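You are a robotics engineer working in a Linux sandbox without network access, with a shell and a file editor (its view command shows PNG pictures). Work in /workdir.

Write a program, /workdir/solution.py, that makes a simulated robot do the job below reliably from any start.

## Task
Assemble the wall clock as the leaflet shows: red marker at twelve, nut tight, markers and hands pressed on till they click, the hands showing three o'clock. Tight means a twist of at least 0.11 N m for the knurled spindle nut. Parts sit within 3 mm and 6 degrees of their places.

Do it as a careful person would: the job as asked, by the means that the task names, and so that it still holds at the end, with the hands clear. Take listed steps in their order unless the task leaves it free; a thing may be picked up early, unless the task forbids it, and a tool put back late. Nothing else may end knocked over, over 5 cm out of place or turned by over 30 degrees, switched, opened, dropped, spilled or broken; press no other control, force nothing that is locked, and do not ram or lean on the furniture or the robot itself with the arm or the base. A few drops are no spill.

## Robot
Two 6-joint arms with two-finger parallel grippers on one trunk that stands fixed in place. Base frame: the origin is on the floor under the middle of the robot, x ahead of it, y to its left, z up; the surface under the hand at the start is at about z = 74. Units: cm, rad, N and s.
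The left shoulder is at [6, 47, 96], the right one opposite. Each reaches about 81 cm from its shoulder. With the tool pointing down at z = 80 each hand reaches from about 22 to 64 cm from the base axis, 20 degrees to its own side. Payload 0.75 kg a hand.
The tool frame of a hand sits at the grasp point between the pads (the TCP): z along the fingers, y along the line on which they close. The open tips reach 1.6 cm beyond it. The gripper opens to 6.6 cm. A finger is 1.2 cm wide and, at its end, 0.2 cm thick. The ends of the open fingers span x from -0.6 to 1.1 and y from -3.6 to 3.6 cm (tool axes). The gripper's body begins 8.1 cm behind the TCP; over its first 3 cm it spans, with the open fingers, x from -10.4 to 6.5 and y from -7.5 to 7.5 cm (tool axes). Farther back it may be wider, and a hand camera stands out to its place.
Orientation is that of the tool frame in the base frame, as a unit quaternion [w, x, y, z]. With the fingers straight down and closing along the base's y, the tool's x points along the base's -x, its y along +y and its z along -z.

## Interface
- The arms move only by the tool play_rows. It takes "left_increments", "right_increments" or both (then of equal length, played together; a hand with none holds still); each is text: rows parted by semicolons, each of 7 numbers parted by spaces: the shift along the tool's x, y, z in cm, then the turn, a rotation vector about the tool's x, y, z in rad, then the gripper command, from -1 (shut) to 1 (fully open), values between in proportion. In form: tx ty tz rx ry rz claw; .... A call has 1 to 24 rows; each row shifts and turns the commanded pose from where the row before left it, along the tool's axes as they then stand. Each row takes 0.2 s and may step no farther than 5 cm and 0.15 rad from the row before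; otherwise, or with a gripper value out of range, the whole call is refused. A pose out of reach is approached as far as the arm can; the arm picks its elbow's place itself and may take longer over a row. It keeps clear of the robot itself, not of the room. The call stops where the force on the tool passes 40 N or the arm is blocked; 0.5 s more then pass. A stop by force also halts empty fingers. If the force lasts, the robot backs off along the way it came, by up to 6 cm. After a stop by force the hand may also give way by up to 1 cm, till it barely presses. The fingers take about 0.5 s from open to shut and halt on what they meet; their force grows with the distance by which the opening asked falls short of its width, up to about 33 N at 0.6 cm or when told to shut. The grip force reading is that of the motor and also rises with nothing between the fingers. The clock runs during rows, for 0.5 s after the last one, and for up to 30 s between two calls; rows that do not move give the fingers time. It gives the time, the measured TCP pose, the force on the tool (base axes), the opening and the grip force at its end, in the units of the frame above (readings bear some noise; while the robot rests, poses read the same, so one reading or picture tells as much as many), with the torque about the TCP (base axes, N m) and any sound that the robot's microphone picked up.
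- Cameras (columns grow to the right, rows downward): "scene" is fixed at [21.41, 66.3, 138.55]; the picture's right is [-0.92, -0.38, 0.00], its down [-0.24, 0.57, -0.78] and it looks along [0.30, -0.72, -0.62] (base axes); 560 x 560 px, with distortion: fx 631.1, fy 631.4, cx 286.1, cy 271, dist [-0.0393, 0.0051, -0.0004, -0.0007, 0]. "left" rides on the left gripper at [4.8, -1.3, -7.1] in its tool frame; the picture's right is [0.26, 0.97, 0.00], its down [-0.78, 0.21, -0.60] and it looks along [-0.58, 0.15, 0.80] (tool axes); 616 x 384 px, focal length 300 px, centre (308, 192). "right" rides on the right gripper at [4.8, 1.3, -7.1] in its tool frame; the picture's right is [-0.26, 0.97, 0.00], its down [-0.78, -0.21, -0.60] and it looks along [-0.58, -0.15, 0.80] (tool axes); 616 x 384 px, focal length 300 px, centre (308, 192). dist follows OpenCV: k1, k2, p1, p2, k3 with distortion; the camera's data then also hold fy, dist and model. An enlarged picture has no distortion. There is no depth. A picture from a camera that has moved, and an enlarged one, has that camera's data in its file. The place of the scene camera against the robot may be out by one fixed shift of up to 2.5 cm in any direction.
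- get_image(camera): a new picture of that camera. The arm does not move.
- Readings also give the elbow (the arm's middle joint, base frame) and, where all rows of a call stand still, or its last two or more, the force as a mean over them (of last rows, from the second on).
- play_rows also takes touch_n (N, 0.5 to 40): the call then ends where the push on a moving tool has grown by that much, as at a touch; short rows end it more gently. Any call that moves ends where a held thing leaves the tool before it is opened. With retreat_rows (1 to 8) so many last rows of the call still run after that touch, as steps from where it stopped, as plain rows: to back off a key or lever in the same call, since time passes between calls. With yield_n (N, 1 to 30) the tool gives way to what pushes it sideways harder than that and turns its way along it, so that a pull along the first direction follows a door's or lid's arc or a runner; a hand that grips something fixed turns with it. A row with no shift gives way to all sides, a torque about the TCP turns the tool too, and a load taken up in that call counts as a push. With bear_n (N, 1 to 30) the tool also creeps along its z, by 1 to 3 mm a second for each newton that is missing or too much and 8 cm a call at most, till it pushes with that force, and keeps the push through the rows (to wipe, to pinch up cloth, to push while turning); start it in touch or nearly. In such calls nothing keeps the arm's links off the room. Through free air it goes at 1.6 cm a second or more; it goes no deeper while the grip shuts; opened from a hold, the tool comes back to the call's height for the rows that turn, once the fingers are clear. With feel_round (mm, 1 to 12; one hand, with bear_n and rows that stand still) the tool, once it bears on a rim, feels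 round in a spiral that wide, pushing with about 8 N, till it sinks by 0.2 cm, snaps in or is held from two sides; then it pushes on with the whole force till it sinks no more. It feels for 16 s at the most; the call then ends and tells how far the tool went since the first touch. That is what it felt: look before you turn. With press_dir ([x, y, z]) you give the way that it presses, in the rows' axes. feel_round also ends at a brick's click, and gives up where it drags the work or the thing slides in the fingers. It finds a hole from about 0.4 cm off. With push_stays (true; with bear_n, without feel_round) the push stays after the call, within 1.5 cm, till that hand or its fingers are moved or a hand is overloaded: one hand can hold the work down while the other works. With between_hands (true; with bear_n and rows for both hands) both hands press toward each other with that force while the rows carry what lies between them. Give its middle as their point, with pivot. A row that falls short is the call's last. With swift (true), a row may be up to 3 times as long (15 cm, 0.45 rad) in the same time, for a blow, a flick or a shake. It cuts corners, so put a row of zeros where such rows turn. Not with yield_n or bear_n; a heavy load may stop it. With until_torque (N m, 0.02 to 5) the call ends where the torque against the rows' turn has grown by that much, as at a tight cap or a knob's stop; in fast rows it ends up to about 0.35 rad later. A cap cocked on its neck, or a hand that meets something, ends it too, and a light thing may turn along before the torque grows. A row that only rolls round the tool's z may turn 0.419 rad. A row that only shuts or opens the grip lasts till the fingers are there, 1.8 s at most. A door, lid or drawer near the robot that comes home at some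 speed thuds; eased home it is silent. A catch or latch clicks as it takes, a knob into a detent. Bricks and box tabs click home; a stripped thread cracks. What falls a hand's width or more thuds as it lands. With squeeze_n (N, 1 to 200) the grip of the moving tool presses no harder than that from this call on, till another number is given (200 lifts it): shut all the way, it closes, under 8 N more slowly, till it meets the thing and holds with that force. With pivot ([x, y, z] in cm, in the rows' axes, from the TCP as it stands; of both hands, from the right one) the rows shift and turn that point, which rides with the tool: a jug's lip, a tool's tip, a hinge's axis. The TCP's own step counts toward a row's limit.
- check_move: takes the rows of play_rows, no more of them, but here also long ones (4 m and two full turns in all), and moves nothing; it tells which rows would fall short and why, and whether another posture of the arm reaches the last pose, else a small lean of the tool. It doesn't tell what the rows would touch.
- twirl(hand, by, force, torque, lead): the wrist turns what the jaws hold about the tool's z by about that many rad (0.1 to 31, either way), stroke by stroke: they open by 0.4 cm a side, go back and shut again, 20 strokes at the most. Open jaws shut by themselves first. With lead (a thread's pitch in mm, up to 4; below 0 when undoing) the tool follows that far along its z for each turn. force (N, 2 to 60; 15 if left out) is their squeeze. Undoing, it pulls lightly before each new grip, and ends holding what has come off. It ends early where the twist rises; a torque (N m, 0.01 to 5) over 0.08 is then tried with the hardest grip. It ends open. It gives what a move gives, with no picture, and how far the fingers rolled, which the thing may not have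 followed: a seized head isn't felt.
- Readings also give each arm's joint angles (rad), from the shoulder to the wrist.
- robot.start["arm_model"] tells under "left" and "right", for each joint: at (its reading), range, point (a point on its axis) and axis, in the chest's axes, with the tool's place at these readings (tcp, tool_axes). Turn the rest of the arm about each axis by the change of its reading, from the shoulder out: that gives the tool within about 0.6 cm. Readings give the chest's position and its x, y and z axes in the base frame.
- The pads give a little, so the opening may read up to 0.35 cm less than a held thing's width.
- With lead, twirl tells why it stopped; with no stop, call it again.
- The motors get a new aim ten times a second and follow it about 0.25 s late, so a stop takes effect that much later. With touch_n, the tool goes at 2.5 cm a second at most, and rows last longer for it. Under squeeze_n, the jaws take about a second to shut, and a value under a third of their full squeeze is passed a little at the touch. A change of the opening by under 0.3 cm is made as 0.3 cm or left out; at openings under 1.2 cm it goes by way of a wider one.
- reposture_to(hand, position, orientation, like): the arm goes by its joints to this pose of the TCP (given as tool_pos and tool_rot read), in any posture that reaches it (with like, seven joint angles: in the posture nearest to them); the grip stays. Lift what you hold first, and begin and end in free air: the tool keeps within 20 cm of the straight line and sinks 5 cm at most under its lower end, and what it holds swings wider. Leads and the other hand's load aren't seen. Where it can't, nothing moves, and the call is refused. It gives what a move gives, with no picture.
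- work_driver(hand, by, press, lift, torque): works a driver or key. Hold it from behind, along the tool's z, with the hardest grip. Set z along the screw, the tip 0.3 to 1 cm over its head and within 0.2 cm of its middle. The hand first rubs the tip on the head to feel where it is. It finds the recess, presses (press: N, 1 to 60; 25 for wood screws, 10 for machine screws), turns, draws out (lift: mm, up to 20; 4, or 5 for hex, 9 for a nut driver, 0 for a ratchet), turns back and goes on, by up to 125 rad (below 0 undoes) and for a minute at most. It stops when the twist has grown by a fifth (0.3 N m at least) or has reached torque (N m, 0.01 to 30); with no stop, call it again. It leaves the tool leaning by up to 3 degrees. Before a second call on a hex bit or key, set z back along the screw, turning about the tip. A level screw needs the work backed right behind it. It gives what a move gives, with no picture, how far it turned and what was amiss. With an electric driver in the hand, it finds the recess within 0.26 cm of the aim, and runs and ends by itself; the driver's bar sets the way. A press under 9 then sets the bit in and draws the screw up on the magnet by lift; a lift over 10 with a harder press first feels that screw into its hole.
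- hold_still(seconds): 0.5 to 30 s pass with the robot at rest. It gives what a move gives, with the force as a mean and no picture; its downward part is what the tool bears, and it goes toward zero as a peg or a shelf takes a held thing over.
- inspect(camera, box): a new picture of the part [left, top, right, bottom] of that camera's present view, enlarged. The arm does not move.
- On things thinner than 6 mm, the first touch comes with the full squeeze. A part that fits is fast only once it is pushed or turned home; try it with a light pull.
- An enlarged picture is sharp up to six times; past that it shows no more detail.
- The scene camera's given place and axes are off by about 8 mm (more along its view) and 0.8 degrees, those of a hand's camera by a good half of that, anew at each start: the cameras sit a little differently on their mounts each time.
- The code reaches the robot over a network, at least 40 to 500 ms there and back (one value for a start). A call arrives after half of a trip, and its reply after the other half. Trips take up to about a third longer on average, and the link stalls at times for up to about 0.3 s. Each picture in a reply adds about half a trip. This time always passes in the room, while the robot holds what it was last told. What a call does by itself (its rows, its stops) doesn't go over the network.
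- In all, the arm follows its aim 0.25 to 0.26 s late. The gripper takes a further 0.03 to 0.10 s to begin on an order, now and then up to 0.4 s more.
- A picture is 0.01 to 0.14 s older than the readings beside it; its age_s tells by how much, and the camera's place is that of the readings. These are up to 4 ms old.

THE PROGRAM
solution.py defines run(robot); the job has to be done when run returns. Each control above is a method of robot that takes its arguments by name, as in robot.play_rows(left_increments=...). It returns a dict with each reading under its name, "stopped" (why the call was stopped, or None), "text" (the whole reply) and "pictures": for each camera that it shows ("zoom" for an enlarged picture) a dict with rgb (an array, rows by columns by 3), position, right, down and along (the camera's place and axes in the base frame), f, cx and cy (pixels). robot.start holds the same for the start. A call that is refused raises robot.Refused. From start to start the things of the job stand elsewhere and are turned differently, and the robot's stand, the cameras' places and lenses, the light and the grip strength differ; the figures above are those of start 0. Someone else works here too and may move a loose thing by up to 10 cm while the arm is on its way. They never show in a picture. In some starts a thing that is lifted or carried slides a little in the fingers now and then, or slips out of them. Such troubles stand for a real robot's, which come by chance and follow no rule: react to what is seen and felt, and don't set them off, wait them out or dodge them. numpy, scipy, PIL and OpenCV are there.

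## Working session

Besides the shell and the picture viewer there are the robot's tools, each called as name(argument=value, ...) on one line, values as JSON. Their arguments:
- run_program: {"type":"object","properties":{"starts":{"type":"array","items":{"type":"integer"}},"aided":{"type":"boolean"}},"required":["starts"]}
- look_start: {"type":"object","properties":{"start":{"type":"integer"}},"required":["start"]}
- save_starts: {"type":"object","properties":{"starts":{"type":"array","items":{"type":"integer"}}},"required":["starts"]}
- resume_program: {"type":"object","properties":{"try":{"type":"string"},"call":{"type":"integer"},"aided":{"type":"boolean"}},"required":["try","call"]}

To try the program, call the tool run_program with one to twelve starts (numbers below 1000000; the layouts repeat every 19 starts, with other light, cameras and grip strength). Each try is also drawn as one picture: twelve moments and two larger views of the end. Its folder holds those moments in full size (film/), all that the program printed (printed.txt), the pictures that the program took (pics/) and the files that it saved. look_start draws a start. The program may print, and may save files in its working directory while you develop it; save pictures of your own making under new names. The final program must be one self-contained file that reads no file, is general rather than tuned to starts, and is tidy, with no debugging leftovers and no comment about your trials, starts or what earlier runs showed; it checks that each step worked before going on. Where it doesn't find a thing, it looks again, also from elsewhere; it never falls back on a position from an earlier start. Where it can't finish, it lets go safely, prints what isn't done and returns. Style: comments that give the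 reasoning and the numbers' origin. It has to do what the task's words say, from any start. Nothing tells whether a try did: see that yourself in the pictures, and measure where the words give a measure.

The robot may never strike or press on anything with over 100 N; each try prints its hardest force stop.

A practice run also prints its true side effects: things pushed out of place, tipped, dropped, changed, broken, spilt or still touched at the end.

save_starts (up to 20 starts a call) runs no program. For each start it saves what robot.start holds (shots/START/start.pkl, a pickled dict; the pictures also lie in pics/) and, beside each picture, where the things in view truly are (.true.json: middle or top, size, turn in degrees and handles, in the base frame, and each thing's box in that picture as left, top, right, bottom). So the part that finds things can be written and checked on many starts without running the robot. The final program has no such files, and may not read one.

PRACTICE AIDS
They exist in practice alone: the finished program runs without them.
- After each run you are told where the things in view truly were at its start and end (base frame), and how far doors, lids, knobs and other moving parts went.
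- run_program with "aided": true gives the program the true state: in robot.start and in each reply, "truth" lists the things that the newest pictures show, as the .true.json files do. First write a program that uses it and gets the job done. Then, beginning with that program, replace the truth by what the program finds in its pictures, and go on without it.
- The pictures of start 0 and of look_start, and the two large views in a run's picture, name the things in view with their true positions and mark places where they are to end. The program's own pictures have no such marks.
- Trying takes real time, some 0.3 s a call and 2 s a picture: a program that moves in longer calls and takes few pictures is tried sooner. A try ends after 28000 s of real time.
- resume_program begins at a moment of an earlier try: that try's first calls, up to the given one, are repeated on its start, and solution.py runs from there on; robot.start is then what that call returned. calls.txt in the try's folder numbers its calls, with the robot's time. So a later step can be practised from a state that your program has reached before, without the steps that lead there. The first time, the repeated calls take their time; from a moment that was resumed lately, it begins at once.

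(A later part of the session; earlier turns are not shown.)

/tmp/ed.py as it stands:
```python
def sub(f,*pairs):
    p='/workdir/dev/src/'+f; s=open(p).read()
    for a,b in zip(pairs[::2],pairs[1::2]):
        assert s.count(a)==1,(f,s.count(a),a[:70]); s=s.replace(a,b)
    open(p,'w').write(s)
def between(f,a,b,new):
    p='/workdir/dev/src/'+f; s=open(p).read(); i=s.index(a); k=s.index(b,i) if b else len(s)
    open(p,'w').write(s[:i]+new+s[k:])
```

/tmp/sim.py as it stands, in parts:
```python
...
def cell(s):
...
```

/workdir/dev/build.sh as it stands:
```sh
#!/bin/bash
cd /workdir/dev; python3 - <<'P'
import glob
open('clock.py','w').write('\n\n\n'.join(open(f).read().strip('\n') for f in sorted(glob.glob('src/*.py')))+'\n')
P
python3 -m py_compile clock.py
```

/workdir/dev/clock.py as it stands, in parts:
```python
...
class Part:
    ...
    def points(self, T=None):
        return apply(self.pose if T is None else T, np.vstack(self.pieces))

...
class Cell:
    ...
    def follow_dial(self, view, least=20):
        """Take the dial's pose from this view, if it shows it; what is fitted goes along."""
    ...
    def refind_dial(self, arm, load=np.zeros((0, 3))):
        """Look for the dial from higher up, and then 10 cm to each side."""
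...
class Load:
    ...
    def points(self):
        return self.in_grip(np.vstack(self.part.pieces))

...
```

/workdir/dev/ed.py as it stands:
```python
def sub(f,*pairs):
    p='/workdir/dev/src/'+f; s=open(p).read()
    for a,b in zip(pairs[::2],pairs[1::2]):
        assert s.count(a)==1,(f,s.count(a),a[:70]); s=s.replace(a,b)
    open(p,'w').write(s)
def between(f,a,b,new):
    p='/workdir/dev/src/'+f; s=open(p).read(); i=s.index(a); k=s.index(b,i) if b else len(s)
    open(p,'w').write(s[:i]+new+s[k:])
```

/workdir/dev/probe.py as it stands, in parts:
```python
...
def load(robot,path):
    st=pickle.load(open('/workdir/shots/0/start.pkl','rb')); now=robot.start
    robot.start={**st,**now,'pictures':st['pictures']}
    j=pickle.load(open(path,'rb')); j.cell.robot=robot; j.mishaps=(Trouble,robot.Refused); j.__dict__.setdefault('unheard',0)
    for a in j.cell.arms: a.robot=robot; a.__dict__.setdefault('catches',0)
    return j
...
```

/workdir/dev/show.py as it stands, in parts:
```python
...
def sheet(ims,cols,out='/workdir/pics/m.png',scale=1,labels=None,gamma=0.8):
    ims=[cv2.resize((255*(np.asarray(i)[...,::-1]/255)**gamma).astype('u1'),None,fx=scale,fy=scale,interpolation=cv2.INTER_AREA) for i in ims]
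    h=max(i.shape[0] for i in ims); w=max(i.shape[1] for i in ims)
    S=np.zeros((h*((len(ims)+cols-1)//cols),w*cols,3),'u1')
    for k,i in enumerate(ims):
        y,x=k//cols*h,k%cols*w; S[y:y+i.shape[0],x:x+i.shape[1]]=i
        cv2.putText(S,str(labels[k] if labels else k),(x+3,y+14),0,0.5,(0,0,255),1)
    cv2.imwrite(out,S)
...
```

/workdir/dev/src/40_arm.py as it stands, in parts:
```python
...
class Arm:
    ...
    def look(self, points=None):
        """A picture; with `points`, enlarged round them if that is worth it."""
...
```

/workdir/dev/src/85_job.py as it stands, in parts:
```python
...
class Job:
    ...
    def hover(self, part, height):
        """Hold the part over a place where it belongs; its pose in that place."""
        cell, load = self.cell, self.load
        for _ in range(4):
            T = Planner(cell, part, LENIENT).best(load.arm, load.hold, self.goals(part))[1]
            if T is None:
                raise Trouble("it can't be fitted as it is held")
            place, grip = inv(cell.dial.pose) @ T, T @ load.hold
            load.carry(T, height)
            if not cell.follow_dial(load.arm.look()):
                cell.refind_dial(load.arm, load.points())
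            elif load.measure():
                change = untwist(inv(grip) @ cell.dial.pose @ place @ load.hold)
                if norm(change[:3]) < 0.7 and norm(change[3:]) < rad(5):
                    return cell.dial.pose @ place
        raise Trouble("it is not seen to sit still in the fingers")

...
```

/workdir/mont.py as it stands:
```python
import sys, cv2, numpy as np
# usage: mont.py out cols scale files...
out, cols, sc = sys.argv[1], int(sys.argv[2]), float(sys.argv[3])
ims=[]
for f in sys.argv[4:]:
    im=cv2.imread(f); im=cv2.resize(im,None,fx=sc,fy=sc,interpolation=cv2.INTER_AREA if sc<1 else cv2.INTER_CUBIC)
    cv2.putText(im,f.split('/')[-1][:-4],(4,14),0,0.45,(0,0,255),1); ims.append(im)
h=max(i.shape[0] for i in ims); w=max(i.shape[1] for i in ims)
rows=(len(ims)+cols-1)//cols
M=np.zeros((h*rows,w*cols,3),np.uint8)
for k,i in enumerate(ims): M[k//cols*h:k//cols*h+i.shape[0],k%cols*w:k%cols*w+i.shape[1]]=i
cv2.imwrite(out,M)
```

```bash
cd /workdir; ls runs/040_start7/pics | wc -l; ls runs/040_start7/pics | tr '\n' ' ' | cut -c1-1500; echo; cat tr.sh; sed -n '/^ 25[5-9]/,/^ 305/p' runs/040_start7/trace.txt | cut -c1-160 | sed 's/  */ /g'
```

```text
370
000_left.json 000_left.png 000_right.json 000_right.png 000_scene.json 000_scene.png 008_zoom.json 008_zoom.png 012_zoom.json 012_zoom.png 015_zoom.json 015_zoom.png 021_zoom.json 021_zoom.png 025_zoom.json 025_zoom.png 029_zoom.json 029_zoom.png 031_right.json 031_right.png 034_zoom.json 034_zoom.png 038_zoom.json 038_zoom.png 041_zoom.json 041_zoom.png 043_zoom.json 043_zoom.png 046_zoom.json 046_zoom.png 048_left.json 048_left.png 051_left.json 051_left.png 053_zoom.json 053_zoom.png 057_zoom.json 057_zoom.png 059_zoom.json 059_zoom.png 062_left.json 062_left.png 064_left.json 064_left.png 067_zoom.json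 067_zoom.png 071_zoom.json 071_zoom.png 074_zoom.json 074_zoom.png 076_zoom.json 076_zoom.png 079_right.json 079_right.png 081_zoom.json 081_zoom.png 084_right.json 084_right.png 088_zoom.json 088_zoom.png 091_zoom.json 091_zoom.png 093_zoom.json 093_zoom.png 096_zoom.json 096_zoom.png 098_zoom.json 098_zoom.png 101_right.json 101_right.png 106_right.json 106_right.png 107_zoom.json 107_zoom.png 108_zoom.json 108_zoom.png 109_zoom.json 109_zoom.png 110_zoom.json 110_zoom.png 111_zoom.json 111_zoom.png 113_zoom.json 113_zoom.png 114_zoom.json 114_zoom.png 115_zoom.json 115_zoom.png 116_zoom.json 116_zoom.png 117_zoom.json 117_zoom.png 118_zoom.json 118_zoom.png 121_right.json 121_right.png 125_right.json 125_right.png 128_right.json 128_right.png 129_zoom.json 129_zoom.png 130_zoom.json 130_zoom.png 131_zoom.json 131_zoom.png 135_right.json 135_right.png 138_right.json 138_r

#!/bin/bash
awk -v a=$2 -v b=$3 '$1>=a && $1<=b && $1!="#"' /workdir/runs/$1/trace.txt | tr -s ' '
 257 l follow cmd 2 -3 -17 | mv -1 -3 -18 | dqc 4 37 -14 4 -29 | lag 1 -4 -15 6 -5 -5 | F -6 9 3 q2 1.05 z 80.40 w 1.
 258 l follow cmd 3 0 -6 | mv 3 -1 -8 | dqc 0 16 1 40 -14 | lag 1 -9 -7 14 -8 -11 | F -6 10 3 q2 1.05 z 79.66 w 1.
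 259 l follow cmd 0 1 0 | mv 0 -1 0 | dqc 0 0 0 -1 3 | lag 1 -10 -8 6 0 -3 | F -3 4 1 q2 1.05 z 79.71 w 1.
 260 l follow cmd -1 1 -3 | mv 0 0 0 | dqc 0 3 0 -4 5 | lag 1 -8 -4 6 3 4 | F -2 2 2 q2 1.05 z 79.65 w 1.
 261 l follow cmd -1 2 -1 | mv -1 1 -2 | dqc 0 0 0 -7 8 | lag 1 -9 -5 9 4 -7 | F -3 4 2 q2 1.05 z 79.48 w 1.
 262 l follow cmd 1 0 1 | mv 1 1 0 | dqc 0 0 0 6 -1 | lag 0 -8 -8 5 4 5 | F 0 1 1 q2 1.05 z 79.54 w 1.
 263 l follow cmd 0 -1 0 | mv 0 0 0 | dqc 0 0 0 -4 -3 | lag 1 -9 -6 2 -4 6 | F -1 2 2 q2 1.05 z 79.51 w 1.
 264 l follow cmd 0 -1 0 | mv -1 -1 -1 | dqc 0 0 0 -4 -5 | lag 0 -8 -8 3 -2 6 | F -4 6 1 q2 1.05 z 79.44 w 1.
 265 l follow cmd 0 0 -4 | mv 0 0 -4 | dqc 0 8 0 10 -6 | lag 1 -8 -6 11 -10 -2 | F -6 10 3 q2 1.05 z 79.06 w 1.
 266 l follow cmd 1 -1 -4 | mv 1 -2 -2 | dqc 0 8 -1 13 -8 | lag 1 -6 -5 9 -8 -5 | F -2 3 3 q2 1.05 z 78.88 w 1.
 267 l follow cmd 0 1 -5 | mv 0 0 0 | dqc 0 9 -1 1 1 | lag 1 2 -6 6 -5 -7 | F -9 12 8 q2 1.05 z 78.86 w 1.
 268 l follow cmd -1 1 -5 | mv 0 0 0 | dqc 0 9 -1 -2 1 | lag 2 10 -7 1 -5 -5 | F -5 3 10 q2 1.05 z 78.85 w 1.
 269 l push cmd -3 1 -6 | mv 0 0 0 | dqc -3 7 4 -4 2 | lag 0 16 -4 -11 -3 -1 | F -5 6 13 q2 1.05 z 78.84 w 1.
 270 l push cmd -1 2 -2 | mv 0 0 0 | dqc 0 1 3 -2 3 | lag 1 17 -1 -13 -1 1 | F 1 -3 15 q2 1.06 z 78.84 w 1.
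 271 l push cmd 0 -3 6 | mv 0 0 0 | dqc -3 -8 -3 2 -2 | lag -1 10 -6 -15 -2 5 | F 0 -1 11 q2 1.05 z 78.84 w 1.
 272 l push cmd -1 -1 -1 | mv 0 0 0 | dqc -2 2 0 -1 -1 | lag -3 12 -6 -16 -3 5 | F -4 7 12 q2 1.05 z 78.84 w 1.
# enter [ 0.9 -1.4 8.3] F -4 7 12 pushes 4 calls 16 q2 1.06 q4 0.77 tilt 46 hour 3
 273 l lift cmd 7 -4 65 | mv 0 -1 21 | dqc 3 -108 8 -11 26 | lag 0 -60 4 5 3 3 | F 5 -8 -5 q2 1.06 z 80.90 w 1.
 274 l follow cmd -3 6 -16 | mv -4 3 5 | dqc 7 17 -8 -69 20 | lag 3 -22 -3 9 -1 -4 | F -6 9 1 q2 1.05 z 81.38 w 1.
# inhand True [ 0. -0. -0.2] [-0.1 0. -0. ] 1.00 w 1.68
 277 l follow cmd 5 0 -13 | mv 4 -1 -7 | dqc 8 28 -5 26 -29 | lag 6 -10 -5 7 -7 -2 | F -5 7 2 q2 1.05 z 80.81 w 1.
 278 l follow cmd 1 0 -6 | mv 2 1 -4 | dqc 0 12 1 21 -8 | lag 2 -8 -3 16 -4 -13 | F -4 4 2 q2 1.05 z 80.37 w 1.
 279 l follow cmd -1 0 -9 | mv 0 0 -8 | dqc 0 14 0 1 -9 | lag 3 -8 -2 5 -7 -2 | F -1 1 3 q2 1.05 z 79.61 w 1.
 280 l follow cmd -1 0 -1 | mv 0 0 0 | dqc 0 0 0 -9 -1 | lag 2 -9 -3 -5 -6 8 | F -1 0 2 q2 1.05 z 79.56 w 1.
 281 l follow cmd -1 0 -1 | mv -2 0 -2 | dqc 0 0 0 -9 0 | lag 2 -9 -3 4 -4 0 | F -2 1 2 q2 1.05 z 79.33 w 1.
 282 l follow cmd 1 0 1 | mv 0 0 0 | dqc 0 0 0 10 0 | lag 2 -9 -5 11 -1 -6 | F -5 8 2 q2 1.05 z 79.32 w 1.
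 283 l follow cmd 1 0 1 | mv 1 0 1 | dqc 0 0 0 8 0 | lag 1 -9 -3 13 -1 -7 | F 0 0 2 q2 1.05 z 79.41 w 1.
 284 l follow cmd 0 0 -5 | mv 1 0 -3 | dqc 0 8 0 4 -3 | lag 2 -8 -4 2 0 -2 | F -3 3 2 q2 1.05 z 79.13 w 1.
 285 l follow cmd -1 0 -6 | mv 0 0 -1 | dqc 0 8 0 -4 -3 | lag 2 -2 -3 -3 -4 0 | F -3 4 5 q2 1.05 z 79.01 w 1.
 286 l follow cmd -1 0 -5 | mv 1 0 0 | dqc 0 9 -1 -4 -5 | lag 1 7 -6 -7 -2 1 | F 0 1 9 q2 1.05 z 79.00 w 1.
 287 l follow cmd -1 1 -6 | mv 0 0 0 | dqc 0 9 -1 -8 -2 | lag 0 14 -3 -11 -5 -7 | F -5 8 11 q2 1.05 z 78.99 w 1.
 288 l push cmd -1 4 -7 | mv 0 0 0 | dqc 3 8 5 -3 5 | lag 3 22 1 -17 2 -1 | F -1 -4 15 q2 1.05 z 78.98 w 1.
 289 l push cmd -1 -5 7 | mv 0 0 0 | dqc -6 -9 -4 1 -3 | lag -3 12 3 -7 -6 -4 | F -5 10 11 q2 1.05 z 78.99 w 1.
 290 l push cmd 1 6 -8 | mv 0 0 0 | dqc 5 9 6 -3 6 | lag 3 20 8 -15 0 -4 | F 0 -4 14 q2 1.05 z 78.98 w 1.
 291 l push cmd 0 -4 6 | mv 0 0 0 | dqc -4 -8 -3 1 -2 | lag -2 13 5 -9 -2 -6 | F 1 -1 12 q2 1.05 z 78.99 w 1.
# enter [ 1.8 -0.9 9.1] F 1 -1 12 pushes 4 calls 15 q2 1.05 q4 0.76 tilt 45 hour 3
 292 l lift cmd 8 -8 69 | mv -1 0 19 | dqc 2 -108 -5 -19 26 | lag 0 -58 -4 7 2 0 | F 1 0 -4 q2 1.05 z 80.87 w 1.
 293 l follow cmd -7 5 -17 | mv -3 2 10 | dqc -6 18 7 -19 27 | lag -2 -21 6 9 -5 -2 | F 0 1 0 q2 1.05 z 81.83 w 1.
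# inhand True [-0. 0. 0.1] [ 0. 0.1 -0.1] 1.00 w 1.68
 296 l follow cmd -2 -1 -18 | mv -2 -2 -10 | dqc -5 24 23 49 -37 | lag -3 -9 9 19 -8 -14 | F 2 -3 3 q2 1.08 z 80.87 w 1.
 297 l follow cmd 0 0 -8 | mv 0 1 -8 | dqc 0 13 1 12 -7 | lag -1 -11 10 10 -12 -2 | F 1 -1 2 q2 1.08 z 80.12 w 1.
 298 l follow cmd 0 0 -7 | mv -1 0 -6 | dqc 0 11 0 5 -7 | lag -1 -6 4 10 -7 -4 | F 1 -2 1 q2 1.08 z 79.53 w 1.
 299 l follow cmd 1 0 1 | mv 0 0 -2 | dqc 0 0 0 8 0 | lag -1 -11 4 12 -5 -5 | F 2 -2 2 q2 1.08 z 79.28 w 1.
 300 l follow cmd 1 0 1 | mv 0 0 0 | dqc 0 0 0 7 -1 | lag 0 -10 -1 10 -1 -3 | F -2 7 2 q2 1.08 z 79.29 w 1.
 301 l follow cmd 0 0 -4 | mv 0 0 -2 | dqc 0 8 0 11 -4 | lag 0 -6 -1 12 -6 -5 | F -2 2 2 q2 1.08 z 79.11 w 1.
 302 l follow cmd 0 0 -4 | mv 0 0 -3 | dqc 0 9 -1 8 -6 | lag 1 -4 1 15 -9 -9 | F -2 3 3 q2 1.08 z 78.83 w 1.
 303 l follow cmd 0 0 -5 | mv 1 1 -3 | dqc 0 9 -1 6 -4 | lag -1 0 -5 8 -5 -6 | F -2 6 3 q2 1.08 z 78.51 w 1.
 304 l follow cmd -1 -1 -3 | mv 0 0 -4 | dqc 0 4 -1 -5 -5 | lag -1 -5 -3 -3 -8 5 | F -4 8 6 q2 1.08 z 78.11 w 1.
# enter [1. 0.5 1.1] F -4 8 6 pushes 0 calls 9 q2 1.08 q4 0.75 tilt 46 hour 3
 305 l push cmd -2 9 -20 | mv 0 0 0 | dqc 4 25 10 -7 5 | lag 3 19 9 -9 -1 0 | F 0 -3 12 q2 1.09 z 78.07 w 1.
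```

```bash
cd /workdir; cat /tmp/d.py; python3 /tmp/d.py 040_start1 040_start3 040_start7
```

```text
import sys; sys.path.insert(0,'/workdir/dev')
from show import *
rows=[]
for run in sys.argv[1:]:
    d=f'/workdir/runs/{run}/'; P=pickle.load(open(d+'pics.pkl','rb')); j=pickle.load(open(sorted(glob.glob(d+'job_*.pkl'))[0],'rb'))
    k=0; side=None
    for l in open(d+'log.txt'):
        w=l.split()
        if len(w)<3: continue
        if w[2]=='move': side='left' if ' left ' in l else 'right'; name=l.split('move ')[1].split(' '+side)[0]; k=0; lying=int(l.split('tilt ')[1].split()[0])>45
        if w[2]=='enter':
            e=np.array(l.split('[')[1].split(']')[0].split(),float); doubt=(0,2,-2)[k]; k+=1
            if e[2]>5.5 or 'marker' not in name: continue
            n=int(w[0]); _,tag,v,pieces,T=max((p for p in P if p[0]<n and p[1]=='hand'),key=lambda p:p[0])
            a=j.cell.arms[side=='right']; G=a.grip(v.posture); ray=apply(T,[0,0,0])-a.eye[:3,3]; ray/=norm(ray); rw=G[:3,:3]@ray; s=rw[:2]/norm(rw[:2])
            along=e[:2]@s+doubt; across=e[:2]@[-s[1],s[0]]
            col=name.split()[0]
            frame=pose([0,0,-.3])@turn(1,heading((np.array([0,0,-.3])-a.eye[:3,3])[[2,0]])); v.camera=inv(frame)@a.eye
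            if col!='black': v.maps[col]=np.minimum(v.likeness(col),.4)
            ins=inv(frame)@T; sights=[(v,[apply(ins,p) for p in pieces])]; out=[]
            for ys in (.05,.005):
                F=fit_outline(sights,col,np.eye(4),[.2,ys,.5,1,3,1],(6,4,3,2,2)); out.append(F[2,3]*10)
            rows.append([along,across,*out,lying,col=='black'])
            print(run,n,side[0],name[:12],'lying' if lying else 'stand','along %.1f across %.1f'%(along,across),'-> wanted depth %.1f'%(-along/norm(rw[:2])),'| fit',np.round(out,1))
R=np.array(rows); print(np.corrcoef(R.T)[0], R.mean(0), R.std(0))
040_start1 267 r green square stand along 0.0 across 0.0 -> wanted depth -0.0 | fit [0.5 0.5]
040_start1 313 l yellow squar lying along 0.3 across 0.6 -> wanted depth -0.3 | fit [0.5 0.5]
040_start1 360 l red square m lying along 0.2 across 0.5 -> wanted depth -0.2 | fit [0.6 0.5]
040_start1 407 r blue square  lying along 0.2 across 0.7 -> wanted depth -0.3 | fit [0.4 0.5]
040_start1 434 l black round  stand along -1.1 across 0.6 -> wanted depth 1.5 | fit [0.4 0.5]
040_start1 462 l black round  stand along -0.9 across 0.8 -> wanted depth 1.2 | fit [0.5 0.5]
040_start1 489 r black round  stand along 0.3 across 0.2 -> wanted depth -0.4 | fit [0.1 0.4]
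040_start1 520 l black round  stand along 0.4 across -0.5 -> wanted depth -0.5 | fit [0.5 0.5]
040_start1 546 r black round  stand along 0.3 across -0.2 -> wanted depth -0.5 | fit [-0.6  0.3]
040_start1 588 r black round  lying along 0.9 across 0.7 -> wanted depth -1.0 | fit [0.2 0.3]
040_start1 632 r black round  lying along 0.6 across -0.2 -> wanted depth -0.7 | fit [0.2 0.5]
040_start1 681 r black round  stand along -0.2 across 0.0 -> wanted depth 0.3 | fit [0.3 0.4]
040_start3 174 l blue square  lying along -0.1 across 0.7 -> wanted depth 0.1 | fit [0.3 0.5]
040_start3 200 r green square stand along -0.0 across -0.3 -> wanted depth 0.1 | fit [0.4 0.5]
040_start3 224 r red square m stand along 0.5 across 0.1 -> wanted depth -0.6 | fit [0.8 0.6]
040_start3 268 r yellow squar lying along 0.9 across -0.5 -> wanted depth -0.9 | fit [0.5 0.5]
040_start3 293 r black round  lying along 1.0 across -0.4 -> wanted depth -1.1 | fit [0.5 0.5]
040_start3 322 r black round  lying along -0.0 across 0.5 -> wanted depth 0.0 | fit [0.3 0.4]
040_start3 353 r black round  stand along 0.1 across 0.5 -> wanted depth -0.2 | fit [0.5 0.5]
040_start3 389 r black round  stand along 0.9 across 0.3 -> wanted depth -1.2 | fit [0.6 0.5]
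040_start3 434 r black round  lying along 2.1 across -0.2 -> wanted depth -2.1 | fit [1.  0.7]
040_start3 462 l black round  stand along -0.4 across 0.5 -> wanted depth 0.5 | fit [0.4 0.4]
040_start3 570 r black round  stand along 0.4 across -0.3 -> wanted depth -0.5 | fit [0.4 0.5]
040_start3 599 r black round  lying along 0.6 across -0.2 -> wanted depth -0.7 | fit [0.5 0.5]
040_start7 207 r red square m stand along -0.3 across -0.1 -> wanted depth 0.4 | fit [0.5 0.5]
040_start7 236 r green square stand along 0.2 across 0.0 -> wanted depth -0.2 | fit [0.5 0.5]
040_start7 304 l yellow squar lying along -1.0 across 0.5 -> wanted depth 1.1 | fit [0.5 0.5]
040_start7 384 r blue square  lying along -0.3 across -0.1 -> wanted depth 0.3 | fit [0.5 0.5]
040_start7 408 r black round  stand along -0.4 across -0.2 -> wanted depth 0.6 | fit [0.5 0.5]
040_start7 444 l black round  lying along -0.8 across 0.6 -> wanted depth 0.8 | fit [0.5 0.5]
040_start7 501 r black round  lying along -0.3 across -0.5 -> wanted depth 0.3 | fit [0.5 0.5]
040_start7 557 l black round  lying along -0.1 across 0.8 -> wanted depth 0.1 | fit [0.5 0.5]
040_start7 695 r black round  lying along -0.5 across 0.3 -> wanted depth 0.5 | fit [0.4 0.5]
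040_start7 740 l black round  lying along -0.5 across 0.8 -> wanted depth 0.6 | fit [0.5 0.5]
040_start7 792 r black round  lying along -0.4 across 0.4 -> wanted depth 0.4 | fit [0.5 0.5]
040_start7 822 r black round  lying along 0.3 across 0.3 -> wanted depth -0.3 | fit [0.5 0.5]
[ 1.   -0.44  0.11  0.26  0.14  0.03] [0.08 0.18 0.43 0.48 0.56 0.67] [0.62 0.41 0.23 0.06 0.5  0.47]
```

```bash
cd /workdir; ls runs/040_start7/pics | grep png | tail -30 | tr '\n' ' '; ls runs/040_start3/pics | grep png | tail -50 | tr '\n' ' '; cat dev/mont.py | head -20; sed -n 1,40p dev/show.py
```

```text
698_right.png 700_zoom.png 713_zoom.png 721_zoom.png 731_zoom.png 741_right.png 742_zoom.png 761_zoom.png 770_zoom.png 779_zoom.png 789_left.png 790_zoom.png 806_zoom.png 820_zoom.png 831_zoom.png 841_right.png 842_zoom.png 860_zoom.png 869_right.png 870_zoom.png 892_zoom.png 900_left.png 901_zoom.png 929_right.png 930_zoom.png 934_zoom.png 952_left.png 953_zoom.png 974_right.png 975_zoom.png 353_right.png 354_zoom.png 373_zoom.png 382_right.png 383_zoom.png 406_zoom.png 415_right.png 416_zoom.png 444_zoom.png 454_zoom.png 464_zoom.png 474_right.png 475_zoom.png 492_zoom.png 500_left.png 501_zoom.png 521_zoom.png 532_zoom.png 544_zoom.png 553_right.png 555_right.png 557_right.png 559_right.png 562_right.png 564_right.png 566_right.png 568_right.png 570_zoom.png 581_zoom.png 590_zoom.png 601_zoom.png 609_right.png 610_zoom.png 633_zoom.png 642_right.png 643_zoom.png 663_zoom.png 676_zoom.png 690_zoom.png 699_right.png 700_zoom.png 720_right.png 721_zoom.png 726_zoom.png 734_zoom.png 743_zoom.png 751_right.png 752_zoom.png 770_right.png 771_zoom.png import sys,pickle; sys.path.insert(0,'/workdir/dev')
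from probe import *
def sheet(ims,cols,out='/workdir/pics/m.png',scale=1,labels=None,gamma=0.8):
    ims=[cv2.resize((255*(np.asarray(i)[...,::-1]/255)**gamma).astype('u1'),None,fx=scale,fy=scale,interpolation=cv2.INTER_AREA) for i in ims]
    h=max(i.shape[0] for i in ims); w=max(i.shape[1] for i in ims)
    S=np.zeros((h*((len(ims)+cols-1)//cols),w*cols,3),'u1')
    for k,i in enumerate(ims):
        y,x=k//cols*h,k%cols*w; S[y:y+i.shape[0],x:x+i.shape[1]]=i
        cv2.putText(S,str(labels[k] if labels else k),(x+3,y+14),0,0.5,(0,0,255),1)
    cv2.imwrite(out,S)
def draw(v,pieces,T,col=(255,0,0),im=None,step=5):
    im=v.rgb.copy() if im is None else im
    for u in outline(v,pieces,T,step)[1]: cv2.circle(im,tuple(np.round(u).astype(int)),1,col,-1)
    return im
def grid(v,plane,half,px=480):
    sc=px/2/half; im,_=v.flat(plane,half,sc); im=im.copy(); ov=im.copy()
    for k in np.arange(-np.floor(half*2)/2,half,0.5):
        p=int(round((k+half)*sc)); col=(255,0,0) if abs(k-round(k))<.01 else (0,255,255)
        cv2.line(ov,(p,0),(p,px),col,1); cv2.line(ov,(0,p),(px,p),col,1)
    return cv2.addWeighted(im,0.7,ov,0.3,0)
def facing_plane(v,p):
    d=v.camera[:3,3]-p; d[2]=0; d/=norm(d); return pose(p,np.c_[np.cross(UP,d),UP,d])
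def plot(series,w=620,h=300,title=''):
    im=np.full((h,w,3),255,'u1'); X=np.concatenate([s[0] for s in series]); Y=np.concatenate([s[1] for s in series])
    x0,x1,y0,y1=X.min(),X.max()+1e-9,Y.min(),Y.max()+1e-9
    f=lambda x,y:np.c_[40+(w-50)*(np.array(x)-x0)/(x1-x0),h-20-(h-40)*(np.array(y)-y0)/(y1-y0)].round().astype('i4')
    if y0<0<y1: cv2.polylines(im,[f([x0,x1],[0,0])],False,(200,200,200))
    for s,col in zip(series,[(0,0,255),(255,0,0),(0,150,0),(0,0,0),(200,0,200),(0,200,200)]*9):
        P=f(*s); cv2.polylines(im,[P],False,col,1,cv2.LINE_AA)
        for p in P: cv2.circle(im,tuple(p),2,col,-1)
    for t,p in (('%.3g'%y1,(0,28)),('%.3g'%y0,(0,h-20)),('%.3g'%x0,(40,h-4)),('%.3g'%x1,(w-45,h-4)),(title,(100,12))): cv2.putText(im,t,p,0,0.42,(0,0,0),1,cv2.LINE_AA)
    return im
def saved_view(c,f,side):
    import json; from PIL import Image
    pic=json.load(open(f[:-3]+'json')); pic['rgb']=np.array(Image.open(f).convert('RGB')); a=c.arms[side=='right']
    q=inverse(a.shoulder,Arm.camera_of(pic)@inv(a.mount)); v=View(pic,a.camera(q),a.white)
    v.hidden=v.cover(fingers(2.4,6.7),a.grip(q),v.f/150); return vcat: dev/mont.py: No such file or directory
```

```bash
cd /workdir; python3 - <<'P'
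import sys; sys.path.insert(0,'dev')
from show import *
from PIL import Image
fs=['runs/040_start3/pics/553_right.png','runs/040_start3/pics/555_right.png']+sorted(glob.glob('runs/040_start7/pics/6[3-9]?_right.png'))[0:12:4]
print(fs); sheet([np.array(Image.open(f).convert('RGB')) for f in fs[:4]],2,labels=[f[-13:] for f in fs])
P
```

```text
['runs/040_start3/pics/553_right.png', 'runs/040_start3/pics/555_right.png', 'runs/040_start7/pics/644_right.png', 'runs/040_start7/pics/652_right.png', 'runs/040_start7/pics/681_right.png']
```

View /workdir/pics/m.png

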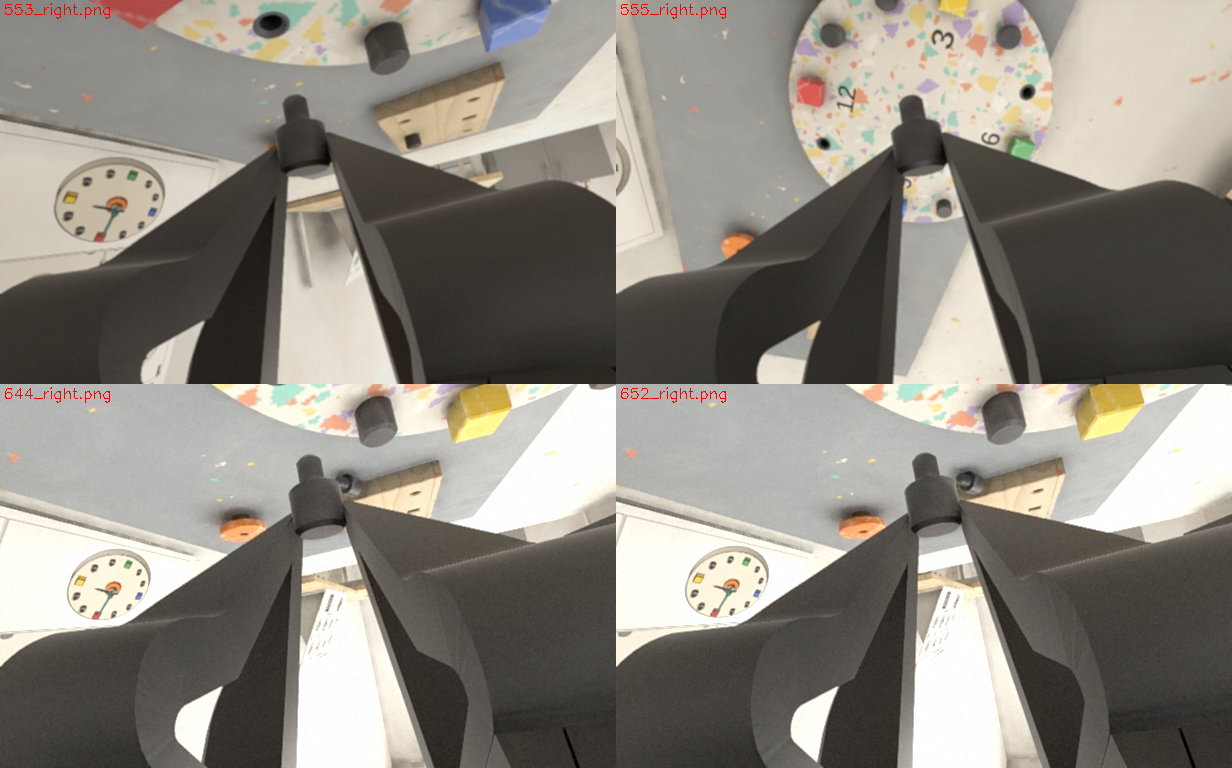

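```bash
cd /workdir/dev; python3 - <<'P'
from ed import *
sub('85_job.py','''        cell, load = self.cell, self.load
        for _ in range(4):
            T = Planner''','''        cell, load, refound = self.cell, self.load, False
        for _ in range(4):
            T = Planner''','''            if not cell.follow_dial(load.arm.look()):
                cell.refind_dial(load.arm, load.points())
''','''            # Aslant over a socket at the rim, the camera may look past the dial.
            if not cell.follow_dial(load.arm.look()) and not refound:
                cell.refind_dial(load.arm, load.points())
                refound = True
''')
P
./build.sh
```

```text
(no output)
```

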